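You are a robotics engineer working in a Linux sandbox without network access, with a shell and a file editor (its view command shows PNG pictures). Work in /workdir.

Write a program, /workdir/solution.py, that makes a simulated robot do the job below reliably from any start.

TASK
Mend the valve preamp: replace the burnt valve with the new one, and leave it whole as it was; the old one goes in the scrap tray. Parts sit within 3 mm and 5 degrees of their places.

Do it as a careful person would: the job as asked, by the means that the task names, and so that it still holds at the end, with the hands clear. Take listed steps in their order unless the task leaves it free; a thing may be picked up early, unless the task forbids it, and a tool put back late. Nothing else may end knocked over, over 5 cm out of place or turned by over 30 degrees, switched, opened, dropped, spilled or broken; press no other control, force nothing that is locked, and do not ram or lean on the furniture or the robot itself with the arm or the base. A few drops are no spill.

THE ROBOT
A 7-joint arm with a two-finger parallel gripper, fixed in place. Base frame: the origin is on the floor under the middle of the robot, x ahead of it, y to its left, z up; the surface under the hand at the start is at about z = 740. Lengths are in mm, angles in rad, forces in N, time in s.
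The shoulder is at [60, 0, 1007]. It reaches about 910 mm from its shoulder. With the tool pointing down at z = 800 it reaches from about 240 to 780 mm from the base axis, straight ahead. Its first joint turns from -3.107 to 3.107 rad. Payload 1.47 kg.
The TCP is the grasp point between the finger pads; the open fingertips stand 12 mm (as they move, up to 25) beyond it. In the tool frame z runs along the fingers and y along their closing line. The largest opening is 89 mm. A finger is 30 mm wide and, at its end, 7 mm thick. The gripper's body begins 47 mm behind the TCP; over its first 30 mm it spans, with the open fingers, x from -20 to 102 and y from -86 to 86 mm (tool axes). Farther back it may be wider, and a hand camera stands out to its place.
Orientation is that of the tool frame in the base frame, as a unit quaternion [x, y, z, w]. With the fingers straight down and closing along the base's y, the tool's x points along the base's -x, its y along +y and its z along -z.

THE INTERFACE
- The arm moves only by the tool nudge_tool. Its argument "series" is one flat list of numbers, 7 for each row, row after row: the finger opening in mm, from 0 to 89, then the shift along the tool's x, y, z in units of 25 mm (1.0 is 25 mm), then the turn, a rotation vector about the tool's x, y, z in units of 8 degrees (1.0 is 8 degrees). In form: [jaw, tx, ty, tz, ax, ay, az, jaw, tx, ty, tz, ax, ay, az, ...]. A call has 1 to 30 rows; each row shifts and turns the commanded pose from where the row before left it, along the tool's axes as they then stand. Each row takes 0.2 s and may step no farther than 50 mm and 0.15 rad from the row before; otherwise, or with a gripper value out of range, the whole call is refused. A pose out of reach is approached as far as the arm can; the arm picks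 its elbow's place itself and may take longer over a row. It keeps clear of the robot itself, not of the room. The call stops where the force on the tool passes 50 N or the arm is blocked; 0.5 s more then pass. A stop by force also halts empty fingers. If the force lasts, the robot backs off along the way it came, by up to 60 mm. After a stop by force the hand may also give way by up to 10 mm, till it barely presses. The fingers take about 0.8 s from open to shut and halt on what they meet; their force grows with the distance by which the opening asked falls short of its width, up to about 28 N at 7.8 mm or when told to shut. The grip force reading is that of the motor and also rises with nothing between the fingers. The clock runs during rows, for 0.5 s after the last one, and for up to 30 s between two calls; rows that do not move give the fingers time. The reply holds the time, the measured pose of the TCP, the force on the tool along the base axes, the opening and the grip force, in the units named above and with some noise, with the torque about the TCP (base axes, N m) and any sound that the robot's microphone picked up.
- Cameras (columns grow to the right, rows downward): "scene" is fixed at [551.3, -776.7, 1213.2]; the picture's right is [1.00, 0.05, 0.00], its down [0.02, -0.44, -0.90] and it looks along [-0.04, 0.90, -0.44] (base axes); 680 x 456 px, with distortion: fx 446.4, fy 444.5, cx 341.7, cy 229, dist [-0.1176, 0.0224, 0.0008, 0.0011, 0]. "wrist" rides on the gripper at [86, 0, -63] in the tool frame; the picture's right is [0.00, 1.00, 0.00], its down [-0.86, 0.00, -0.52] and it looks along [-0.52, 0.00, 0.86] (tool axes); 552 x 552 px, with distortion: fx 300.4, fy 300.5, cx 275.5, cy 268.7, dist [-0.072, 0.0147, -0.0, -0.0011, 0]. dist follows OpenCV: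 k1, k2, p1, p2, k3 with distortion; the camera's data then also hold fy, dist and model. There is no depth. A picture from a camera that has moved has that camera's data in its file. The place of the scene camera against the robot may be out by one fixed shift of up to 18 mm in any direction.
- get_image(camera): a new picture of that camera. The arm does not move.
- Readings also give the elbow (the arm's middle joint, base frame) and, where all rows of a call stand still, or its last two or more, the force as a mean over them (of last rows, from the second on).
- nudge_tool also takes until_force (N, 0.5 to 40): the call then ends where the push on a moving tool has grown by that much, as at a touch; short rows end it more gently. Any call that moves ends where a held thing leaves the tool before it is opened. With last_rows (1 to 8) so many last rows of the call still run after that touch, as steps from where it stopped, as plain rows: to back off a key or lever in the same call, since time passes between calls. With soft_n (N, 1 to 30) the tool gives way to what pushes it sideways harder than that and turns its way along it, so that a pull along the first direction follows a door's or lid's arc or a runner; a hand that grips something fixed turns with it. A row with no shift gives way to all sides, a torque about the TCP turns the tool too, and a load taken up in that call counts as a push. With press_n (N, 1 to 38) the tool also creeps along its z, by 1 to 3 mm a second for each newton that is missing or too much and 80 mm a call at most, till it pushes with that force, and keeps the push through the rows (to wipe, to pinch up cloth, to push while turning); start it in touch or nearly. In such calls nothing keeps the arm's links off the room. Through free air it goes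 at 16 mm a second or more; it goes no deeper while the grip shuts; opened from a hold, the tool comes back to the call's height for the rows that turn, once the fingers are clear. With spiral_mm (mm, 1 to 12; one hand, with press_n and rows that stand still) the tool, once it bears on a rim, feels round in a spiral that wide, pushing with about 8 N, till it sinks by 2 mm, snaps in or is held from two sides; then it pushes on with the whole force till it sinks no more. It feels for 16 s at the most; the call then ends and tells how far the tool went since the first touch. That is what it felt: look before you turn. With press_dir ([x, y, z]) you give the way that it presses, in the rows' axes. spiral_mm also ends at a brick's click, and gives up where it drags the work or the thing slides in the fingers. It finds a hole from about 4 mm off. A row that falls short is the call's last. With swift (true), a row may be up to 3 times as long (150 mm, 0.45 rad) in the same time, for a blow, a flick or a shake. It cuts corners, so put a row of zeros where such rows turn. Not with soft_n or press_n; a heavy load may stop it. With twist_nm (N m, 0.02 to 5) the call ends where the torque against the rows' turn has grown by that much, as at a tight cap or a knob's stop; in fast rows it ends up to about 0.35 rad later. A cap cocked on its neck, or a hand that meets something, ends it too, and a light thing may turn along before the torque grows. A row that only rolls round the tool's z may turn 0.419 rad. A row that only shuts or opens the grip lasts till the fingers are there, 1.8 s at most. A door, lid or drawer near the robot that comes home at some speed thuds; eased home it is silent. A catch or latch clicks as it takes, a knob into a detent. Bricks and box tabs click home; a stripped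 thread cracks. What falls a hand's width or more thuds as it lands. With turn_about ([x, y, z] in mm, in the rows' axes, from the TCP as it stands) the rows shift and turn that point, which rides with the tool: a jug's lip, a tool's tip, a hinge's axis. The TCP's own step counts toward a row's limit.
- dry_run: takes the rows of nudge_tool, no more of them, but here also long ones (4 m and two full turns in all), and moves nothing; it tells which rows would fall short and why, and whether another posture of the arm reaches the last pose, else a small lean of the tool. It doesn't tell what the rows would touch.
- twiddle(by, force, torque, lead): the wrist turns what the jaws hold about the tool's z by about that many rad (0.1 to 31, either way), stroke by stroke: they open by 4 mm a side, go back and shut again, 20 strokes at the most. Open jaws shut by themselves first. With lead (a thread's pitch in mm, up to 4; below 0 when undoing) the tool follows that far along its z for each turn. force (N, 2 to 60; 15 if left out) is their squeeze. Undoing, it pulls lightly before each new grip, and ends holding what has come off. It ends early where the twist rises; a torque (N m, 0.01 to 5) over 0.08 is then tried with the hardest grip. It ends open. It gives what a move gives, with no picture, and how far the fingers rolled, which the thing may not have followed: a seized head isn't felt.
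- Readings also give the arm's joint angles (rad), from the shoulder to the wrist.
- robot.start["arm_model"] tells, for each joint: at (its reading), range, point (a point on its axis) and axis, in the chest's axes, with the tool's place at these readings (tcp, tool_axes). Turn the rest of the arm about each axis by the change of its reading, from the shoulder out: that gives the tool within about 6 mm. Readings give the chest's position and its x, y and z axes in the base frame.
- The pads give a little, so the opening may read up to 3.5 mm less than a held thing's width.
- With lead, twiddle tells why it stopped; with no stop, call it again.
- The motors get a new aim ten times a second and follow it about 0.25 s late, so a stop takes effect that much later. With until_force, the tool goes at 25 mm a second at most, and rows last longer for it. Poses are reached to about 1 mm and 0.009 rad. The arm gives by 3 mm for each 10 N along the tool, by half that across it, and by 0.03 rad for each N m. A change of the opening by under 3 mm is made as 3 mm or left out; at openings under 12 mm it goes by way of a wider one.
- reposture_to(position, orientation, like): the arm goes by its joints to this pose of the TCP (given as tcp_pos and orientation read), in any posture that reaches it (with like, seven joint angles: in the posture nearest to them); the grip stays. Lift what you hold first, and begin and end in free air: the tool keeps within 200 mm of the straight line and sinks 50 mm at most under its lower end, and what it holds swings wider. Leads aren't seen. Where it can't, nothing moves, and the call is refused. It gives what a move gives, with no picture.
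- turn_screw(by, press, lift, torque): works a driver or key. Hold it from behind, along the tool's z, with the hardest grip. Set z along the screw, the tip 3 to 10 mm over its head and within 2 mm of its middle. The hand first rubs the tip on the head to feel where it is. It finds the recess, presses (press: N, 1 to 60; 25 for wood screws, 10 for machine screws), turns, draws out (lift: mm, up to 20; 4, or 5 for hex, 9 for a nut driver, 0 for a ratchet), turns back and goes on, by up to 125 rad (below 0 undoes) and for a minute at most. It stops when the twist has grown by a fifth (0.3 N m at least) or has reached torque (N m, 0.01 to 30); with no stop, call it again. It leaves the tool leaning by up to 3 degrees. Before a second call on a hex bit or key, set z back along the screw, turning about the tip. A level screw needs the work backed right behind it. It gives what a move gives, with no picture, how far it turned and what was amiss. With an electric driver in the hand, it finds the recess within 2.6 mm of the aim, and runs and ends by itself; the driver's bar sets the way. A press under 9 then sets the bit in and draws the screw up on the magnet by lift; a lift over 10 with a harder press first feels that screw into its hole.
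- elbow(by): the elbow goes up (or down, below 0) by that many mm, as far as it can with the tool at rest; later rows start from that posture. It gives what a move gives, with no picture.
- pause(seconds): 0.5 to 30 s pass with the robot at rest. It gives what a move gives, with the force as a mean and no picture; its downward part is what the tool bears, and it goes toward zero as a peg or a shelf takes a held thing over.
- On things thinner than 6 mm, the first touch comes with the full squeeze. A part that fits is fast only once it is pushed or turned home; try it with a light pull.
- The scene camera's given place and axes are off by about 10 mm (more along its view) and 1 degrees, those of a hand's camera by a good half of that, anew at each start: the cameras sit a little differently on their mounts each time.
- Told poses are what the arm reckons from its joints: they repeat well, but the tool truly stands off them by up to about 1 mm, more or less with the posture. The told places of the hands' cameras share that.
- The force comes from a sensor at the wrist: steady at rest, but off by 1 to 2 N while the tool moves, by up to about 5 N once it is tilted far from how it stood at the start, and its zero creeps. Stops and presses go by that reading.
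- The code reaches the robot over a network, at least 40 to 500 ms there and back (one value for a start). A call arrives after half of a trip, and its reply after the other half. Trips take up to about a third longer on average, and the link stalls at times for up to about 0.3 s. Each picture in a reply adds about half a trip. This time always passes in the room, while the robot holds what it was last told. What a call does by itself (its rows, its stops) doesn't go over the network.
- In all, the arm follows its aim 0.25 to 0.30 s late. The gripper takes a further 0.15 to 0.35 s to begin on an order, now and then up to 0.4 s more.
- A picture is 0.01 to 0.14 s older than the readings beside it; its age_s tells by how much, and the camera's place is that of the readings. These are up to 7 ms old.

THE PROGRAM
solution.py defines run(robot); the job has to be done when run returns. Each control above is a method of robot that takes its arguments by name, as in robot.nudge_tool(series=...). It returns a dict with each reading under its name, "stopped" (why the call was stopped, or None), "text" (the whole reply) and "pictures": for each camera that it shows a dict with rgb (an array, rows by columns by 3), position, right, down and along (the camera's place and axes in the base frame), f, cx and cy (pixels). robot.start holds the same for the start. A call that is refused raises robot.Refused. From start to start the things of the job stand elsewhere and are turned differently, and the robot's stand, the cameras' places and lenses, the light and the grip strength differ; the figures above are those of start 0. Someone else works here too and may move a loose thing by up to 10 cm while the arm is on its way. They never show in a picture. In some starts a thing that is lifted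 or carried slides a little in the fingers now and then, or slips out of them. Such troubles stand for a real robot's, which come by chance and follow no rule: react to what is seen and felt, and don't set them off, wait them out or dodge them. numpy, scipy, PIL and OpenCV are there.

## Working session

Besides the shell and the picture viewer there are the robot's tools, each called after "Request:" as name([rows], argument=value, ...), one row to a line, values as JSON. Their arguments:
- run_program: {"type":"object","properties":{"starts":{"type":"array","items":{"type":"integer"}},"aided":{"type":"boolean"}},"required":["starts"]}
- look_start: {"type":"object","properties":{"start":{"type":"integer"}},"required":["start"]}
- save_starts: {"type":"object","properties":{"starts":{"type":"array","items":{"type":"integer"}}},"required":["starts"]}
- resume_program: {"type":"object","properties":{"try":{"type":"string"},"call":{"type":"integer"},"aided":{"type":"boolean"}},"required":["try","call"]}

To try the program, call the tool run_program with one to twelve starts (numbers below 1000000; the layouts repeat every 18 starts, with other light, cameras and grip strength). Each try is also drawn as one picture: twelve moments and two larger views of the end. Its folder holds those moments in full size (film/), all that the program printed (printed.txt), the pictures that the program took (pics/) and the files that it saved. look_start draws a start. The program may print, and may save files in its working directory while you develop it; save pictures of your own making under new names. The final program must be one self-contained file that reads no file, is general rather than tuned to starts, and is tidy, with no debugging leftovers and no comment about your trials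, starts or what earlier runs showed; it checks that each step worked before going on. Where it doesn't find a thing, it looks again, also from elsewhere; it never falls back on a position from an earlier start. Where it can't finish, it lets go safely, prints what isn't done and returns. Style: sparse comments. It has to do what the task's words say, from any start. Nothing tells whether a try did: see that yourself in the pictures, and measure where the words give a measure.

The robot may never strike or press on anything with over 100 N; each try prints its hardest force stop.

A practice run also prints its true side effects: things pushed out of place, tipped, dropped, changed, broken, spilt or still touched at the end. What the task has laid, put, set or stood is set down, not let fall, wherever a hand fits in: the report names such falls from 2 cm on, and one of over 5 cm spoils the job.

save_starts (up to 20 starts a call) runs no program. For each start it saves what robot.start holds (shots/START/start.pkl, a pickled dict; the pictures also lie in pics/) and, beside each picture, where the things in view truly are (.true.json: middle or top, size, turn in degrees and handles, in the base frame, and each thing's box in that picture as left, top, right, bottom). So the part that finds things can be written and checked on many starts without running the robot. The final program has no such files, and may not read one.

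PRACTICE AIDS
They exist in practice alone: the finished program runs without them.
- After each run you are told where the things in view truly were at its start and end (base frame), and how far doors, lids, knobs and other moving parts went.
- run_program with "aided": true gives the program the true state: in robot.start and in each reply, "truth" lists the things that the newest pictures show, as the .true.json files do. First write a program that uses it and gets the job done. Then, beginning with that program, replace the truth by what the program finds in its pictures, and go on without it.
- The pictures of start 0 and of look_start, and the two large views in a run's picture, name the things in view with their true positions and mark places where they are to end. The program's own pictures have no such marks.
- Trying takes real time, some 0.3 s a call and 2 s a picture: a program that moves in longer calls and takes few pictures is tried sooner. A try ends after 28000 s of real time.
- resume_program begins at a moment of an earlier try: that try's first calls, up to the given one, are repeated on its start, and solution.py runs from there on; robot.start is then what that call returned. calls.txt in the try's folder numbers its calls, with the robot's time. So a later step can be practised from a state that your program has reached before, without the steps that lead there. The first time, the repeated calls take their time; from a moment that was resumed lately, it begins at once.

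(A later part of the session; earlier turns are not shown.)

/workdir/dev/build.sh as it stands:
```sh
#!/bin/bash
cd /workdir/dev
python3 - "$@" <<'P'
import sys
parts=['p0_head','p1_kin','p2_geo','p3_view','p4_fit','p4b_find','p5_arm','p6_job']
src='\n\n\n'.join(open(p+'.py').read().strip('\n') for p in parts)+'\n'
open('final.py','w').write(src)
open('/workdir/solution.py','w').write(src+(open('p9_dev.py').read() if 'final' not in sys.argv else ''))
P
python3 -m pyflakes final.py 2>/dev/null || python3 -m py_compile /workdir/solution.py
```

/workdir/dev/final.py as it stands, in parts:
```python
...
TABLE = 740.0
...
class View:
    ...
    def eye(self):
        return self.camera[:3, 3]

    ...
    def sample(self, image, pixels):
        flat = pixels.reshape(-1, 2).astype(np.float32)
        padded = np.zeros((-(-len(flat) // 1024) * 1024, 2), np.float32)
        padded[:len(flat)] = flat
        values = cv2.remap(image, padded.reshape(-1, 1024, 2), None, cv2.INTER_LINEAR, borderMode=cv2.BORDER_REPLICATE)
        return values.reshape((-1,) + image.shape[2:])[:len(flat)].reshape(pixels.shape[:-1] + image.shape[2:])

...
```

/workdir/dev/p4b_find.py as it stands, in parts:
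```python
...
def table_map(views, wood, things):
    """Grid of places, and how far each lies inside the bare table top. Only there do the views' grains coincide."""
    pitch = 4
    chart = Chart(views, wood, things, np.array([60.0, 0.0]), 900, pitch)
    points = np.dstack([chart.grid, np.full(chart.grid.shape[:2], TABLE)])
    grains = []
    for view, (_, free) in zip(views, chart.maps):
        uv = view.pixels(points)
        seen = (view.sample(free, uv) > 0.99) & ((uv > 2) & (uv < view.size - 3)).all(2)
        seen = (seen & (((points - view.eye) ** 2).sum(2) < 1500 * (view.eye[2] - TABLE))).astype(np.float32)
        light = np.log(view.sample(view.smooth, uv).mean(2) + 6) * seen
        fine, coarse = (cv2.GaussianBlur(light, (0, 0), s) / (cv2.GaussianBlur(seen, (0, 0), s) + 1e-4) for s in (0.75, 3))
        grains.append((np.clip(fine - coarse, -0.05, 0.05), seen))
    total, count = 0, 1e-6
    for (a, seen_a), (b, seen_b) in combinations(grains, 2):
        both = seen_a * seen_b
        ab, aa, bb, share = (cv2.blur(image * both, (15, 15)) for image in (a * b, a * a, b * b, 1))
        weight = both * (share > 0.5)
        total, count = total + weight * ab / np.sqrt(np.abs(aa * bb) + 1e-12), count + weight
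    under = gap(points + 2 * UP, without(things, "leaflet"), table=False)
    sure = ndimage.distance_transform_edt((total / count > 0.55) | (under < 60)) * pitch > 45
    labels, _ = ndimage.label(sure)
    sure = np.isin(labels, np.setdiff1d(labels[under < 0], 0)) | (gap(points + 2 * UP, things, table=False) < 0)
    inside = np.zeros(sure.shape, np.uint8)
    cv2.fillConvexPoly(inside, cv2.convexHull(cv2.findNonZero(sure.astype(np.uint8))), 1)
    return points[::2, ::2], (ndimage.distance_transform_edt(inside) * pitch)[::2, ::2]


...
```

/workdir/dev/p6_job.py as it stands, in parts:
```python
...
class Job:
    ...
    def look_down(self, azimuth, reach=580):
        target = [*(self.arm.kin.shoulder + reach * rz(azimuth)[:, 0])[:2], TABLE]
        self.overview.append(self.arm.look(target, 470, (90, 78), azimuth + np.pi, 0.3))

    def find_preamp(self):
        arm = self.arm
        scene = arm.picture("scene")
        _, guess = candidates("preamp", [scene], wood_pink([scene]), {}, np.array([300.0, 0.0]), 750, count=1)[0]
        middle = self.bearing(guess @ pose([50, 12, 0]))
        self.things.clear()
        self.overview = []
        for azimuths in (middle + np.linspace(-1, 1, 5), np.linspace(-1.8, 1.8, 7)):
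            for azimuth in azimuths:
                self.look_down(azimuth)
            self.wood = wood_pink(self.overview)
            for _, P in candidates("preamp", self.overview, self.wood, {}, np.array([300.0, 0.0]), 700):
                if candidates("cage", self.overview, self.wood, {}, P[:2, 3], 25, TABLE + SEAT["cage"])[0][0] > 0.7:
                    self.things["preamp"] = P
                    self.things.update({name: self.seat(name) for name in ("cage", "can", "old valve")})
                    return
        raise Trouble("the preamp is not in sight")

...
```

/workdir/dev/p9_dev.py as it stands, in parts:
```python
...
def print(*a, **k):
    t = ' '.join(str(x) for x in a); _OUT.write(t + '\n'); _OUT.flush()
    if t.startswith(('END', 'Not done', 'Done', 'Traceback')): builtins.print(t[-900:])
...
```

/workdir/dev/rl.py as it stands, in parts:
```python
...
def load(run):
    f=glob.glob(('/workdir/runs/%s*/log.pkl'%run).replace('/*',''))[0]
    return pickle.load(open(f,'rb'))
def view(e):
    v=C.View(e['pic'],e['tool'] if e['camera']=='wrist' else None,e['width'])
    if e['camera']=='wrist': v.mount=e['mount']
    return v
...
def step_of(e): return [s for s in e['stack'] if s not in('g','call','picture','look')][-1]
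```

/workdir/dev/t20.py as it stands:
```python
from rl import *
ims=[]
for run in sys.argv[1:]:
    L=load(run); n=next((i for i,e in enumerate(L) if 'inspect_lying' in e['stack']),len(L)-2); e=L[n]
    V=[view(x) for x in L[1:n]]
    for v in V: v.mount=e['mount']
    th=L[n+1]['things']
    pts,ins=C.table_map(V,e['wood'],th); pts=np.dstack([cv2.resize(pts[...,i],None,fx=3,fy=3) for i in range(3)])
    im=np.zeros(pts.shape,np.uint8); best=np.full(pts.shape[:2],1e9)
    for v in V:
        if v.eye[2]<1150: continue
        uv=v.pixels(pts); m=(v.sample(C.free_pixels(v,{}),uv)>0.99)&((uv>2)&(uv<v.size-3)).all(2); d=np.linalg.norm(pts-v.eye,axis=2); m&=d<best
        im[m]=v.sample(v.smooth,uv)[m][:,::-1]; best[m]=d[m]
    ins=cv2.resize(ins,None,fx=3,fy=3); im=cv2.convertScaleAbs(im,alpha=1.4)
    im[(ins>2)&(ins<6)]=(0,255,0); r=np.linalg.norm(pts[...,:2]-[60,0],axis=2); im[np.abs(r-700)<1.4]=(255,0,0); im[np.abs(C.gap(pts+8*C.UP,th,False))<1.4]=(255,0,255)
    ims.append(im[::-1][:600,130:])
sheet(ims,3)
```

View /workdir/m.png

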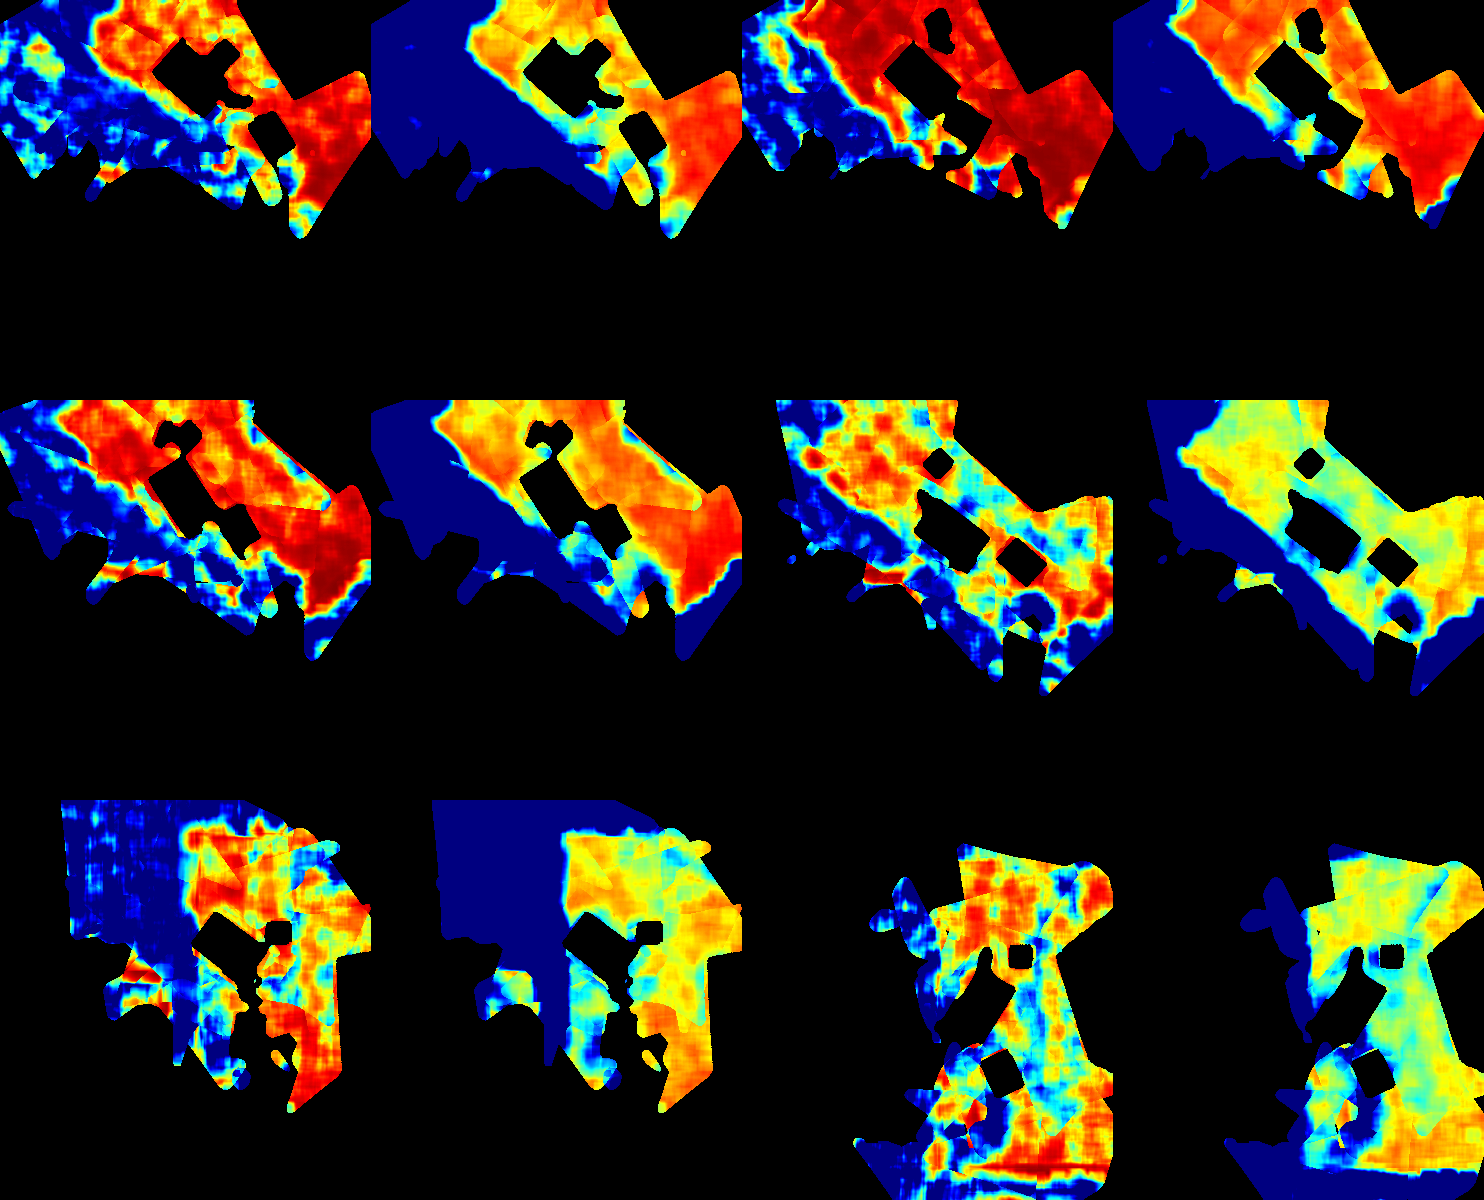

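```bash
cd /workdir; rm m.png; python3 - <<'E'
p='dev/p4b_find.py'; s=open(p).read()
def rep(a,b):
    global s
    assert s.count(a)==1,(s.count(a),a); s=s.replace(a,b)
rep('< 1500 * (view.eye[2] - TABLE)','< 2000 * (view.eye[2] - TABLE)')
rep('np.log(view.sample(view.smooth, uv).mean(2) + 6) * seen','np.log(view.sample(cv2.GaussianBlur(view.smooth, (0, 0), 1), uv).mean(2) + 6) * seen')
rep('total, count = 0, 1e-6\n','alike, unlike, count = 0, 0, 1e-6\n')
rep('''        total, count = total + weight * ab / np.sqrt(np.abs(aa * bb) + 1e-12), count + weight
''','''        alike += weight * ab / np.sqrt(np.abs(aa * bb) + 1e-12)
        unlike += weight * np.sqrt(np.abs(aa + bb - 2 * ab) / (share + 1e-6))
        count += weight
''')
rep('''ndimage.distance_transform_edt((total / count > 0.55) | (under < 60)) * pitch > 45''','''ndimage.distance_transform_edt((alike > 0.25 * count) & (unlike < 0.02 * count) | (under < 50)) * pitch > 20''')
open(p,'w').write(s)
p='dev/p6_job.py'; s=open(p).read()
rep('''        for azimuths in (middle + np.linspace(-1, 1, 5), np.linspace(-1.8, 1.8, 7)):
            for azimuth in azimuths:
                self.look_down(azimuth)''','''        for azimuths in (middle + np.linspace(-1.35, 1.35, 7), np.linspace(-1.8, 1.8, 8)):
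            for k, azimuth in enumerate(azimuths[np.abs(azimuths) < 2]):
                self.look_down(azimuth, 600 if k % 2 else 510)''')
open(p,'w').write(s)
E
dev/build.sh; sed -i 's/fx=3,fy=3/fx=2,fy=2/g; s/\[:600,130:\]/[:420,80:]/; s/sheet(ims,3)/sheet(ims,4)/; s/(ins>2)&(ins<6)/(ins>2)\&(ins<8)/' dev/t20.py; python3 dev/t20.py 019_start{23,33,30,29,19,20,24,25,28,31,32,34}/
```

```text
(no output)
```

View /workdir/m.png

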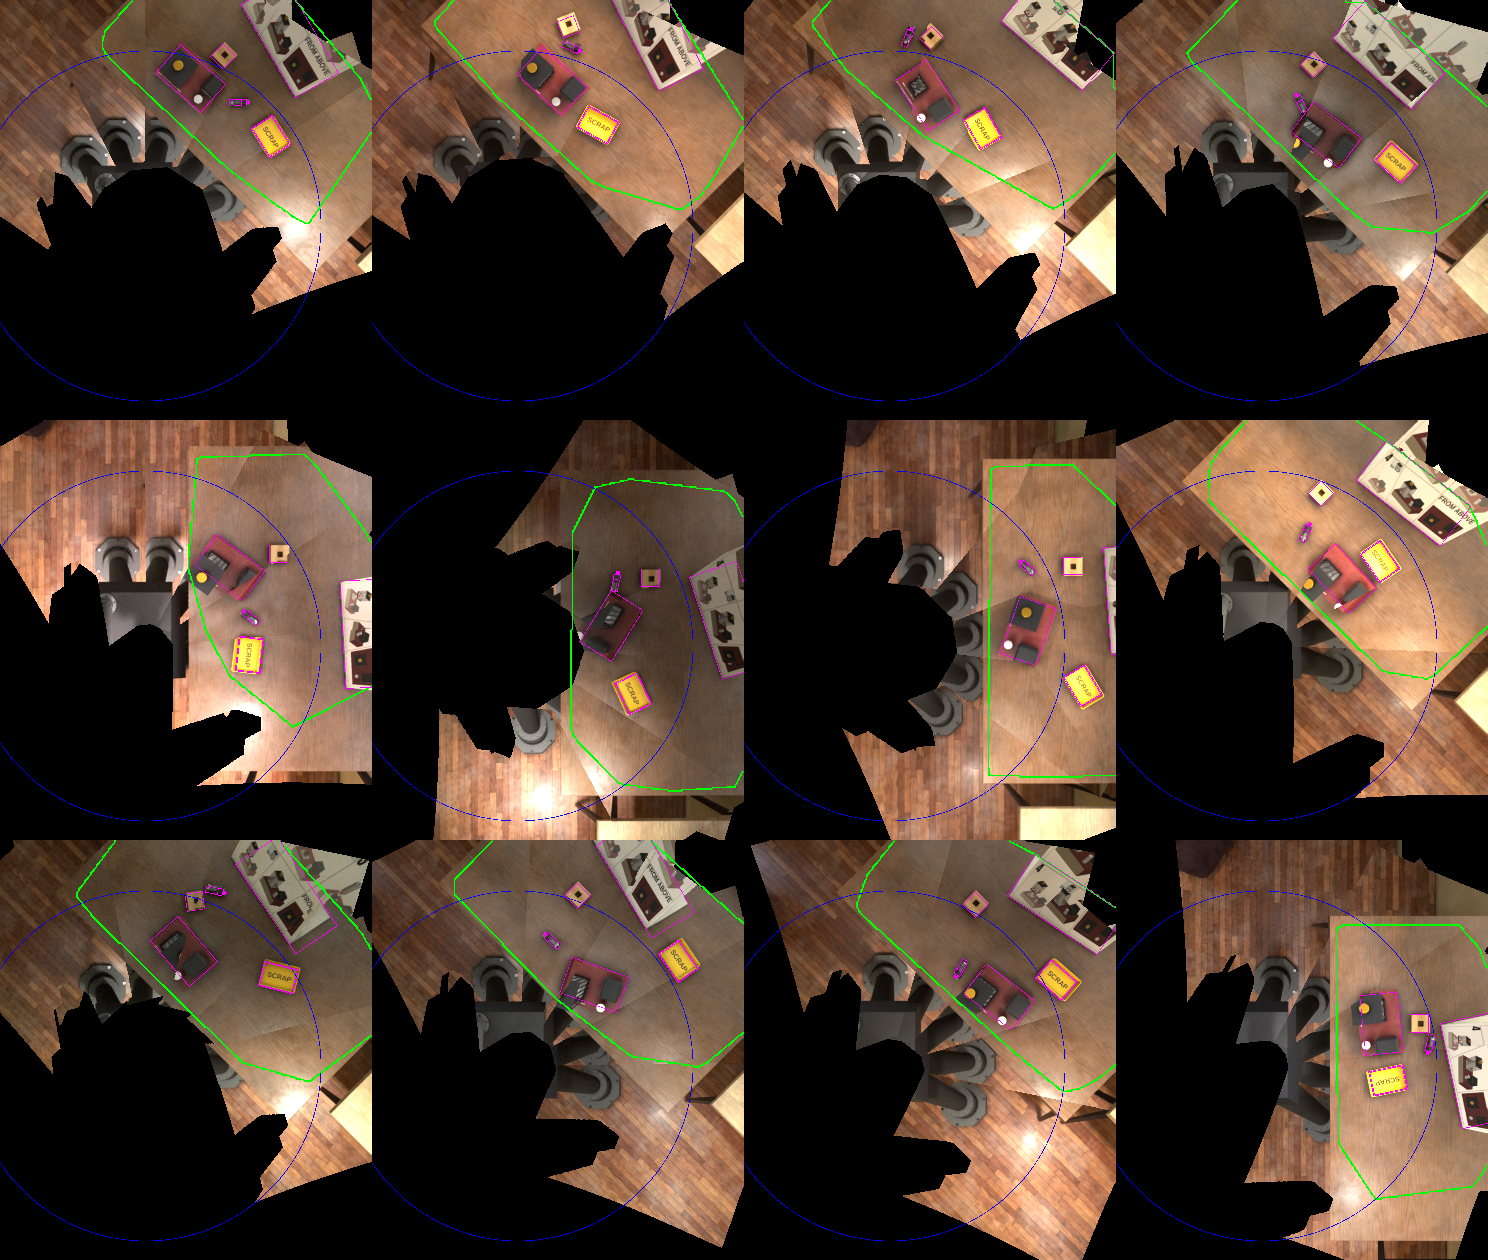

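```bash
cd /workdir; rm m.png; cat > dev/moved.py <<'E'
from rl import *
import os
NT={'guard cage':'cage','shield can':'can','burnt valve':'old valve','new valve':'new valve'}
for d in sorted(sum([glob.glob('/workdir/runs/%s*'%p) for p in sys.argv[1:]],[])):
    if not os.path.exists(d+'/log.pkl'): continue
    L=pickle.load(open(d+'/log.pkl','rb')); last={}
    for i,e in enumerate(L):
        if e['held']: last={k:v for k,v in last.items() if NT.get(k)!=e['held']}
        for t in e['truth'] or []:
            if 'centre' not in t or (e['held'] and NT.get(t['name'])==e['held']): continue
            c=np.array(t['centre'])
            if t['name'] in last and np.linalg.norm(c-last[t['name']][1])>6 and 'find_fallen' not in e['stack']: print(os.path.basename(d),t['name'],last[t['name']],'->',i,c,step_of(e))
            last[t['name']]=i,c
E
python3 dev/moved.py 016 017 018 019; grep -h -B1 -A1 'left the tool' runs/017_start5/log.txt runs/019_start30/log.txt | cut -c1-260; sed -n '99,104p' runs/019_start19/calls.txt | cut -c1-200
```

```text
      [320] nudge_tool [172.3 557.6 938.7] F [ 0.5  0.5 -1.1] w 26.0 heard pop | 
      [321] nudge_tool [ 171.8  557.6 1001.7] F [0.2 0.1 0.9] w 0.0 heard None | stopped in row 6: the held thing left the tool; th
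   !! pick(cage): the cage has left the hand
99 181.9 s nudge_tool
100 184.4 s nudge_tool
101 187.6 s reposture_to
102 189.6 s nudge_tool
103 192.5 s nudge_tool
104 194.5 s nudge_toolgrep: runs/017_start5/log.txt: No such file or directory
```

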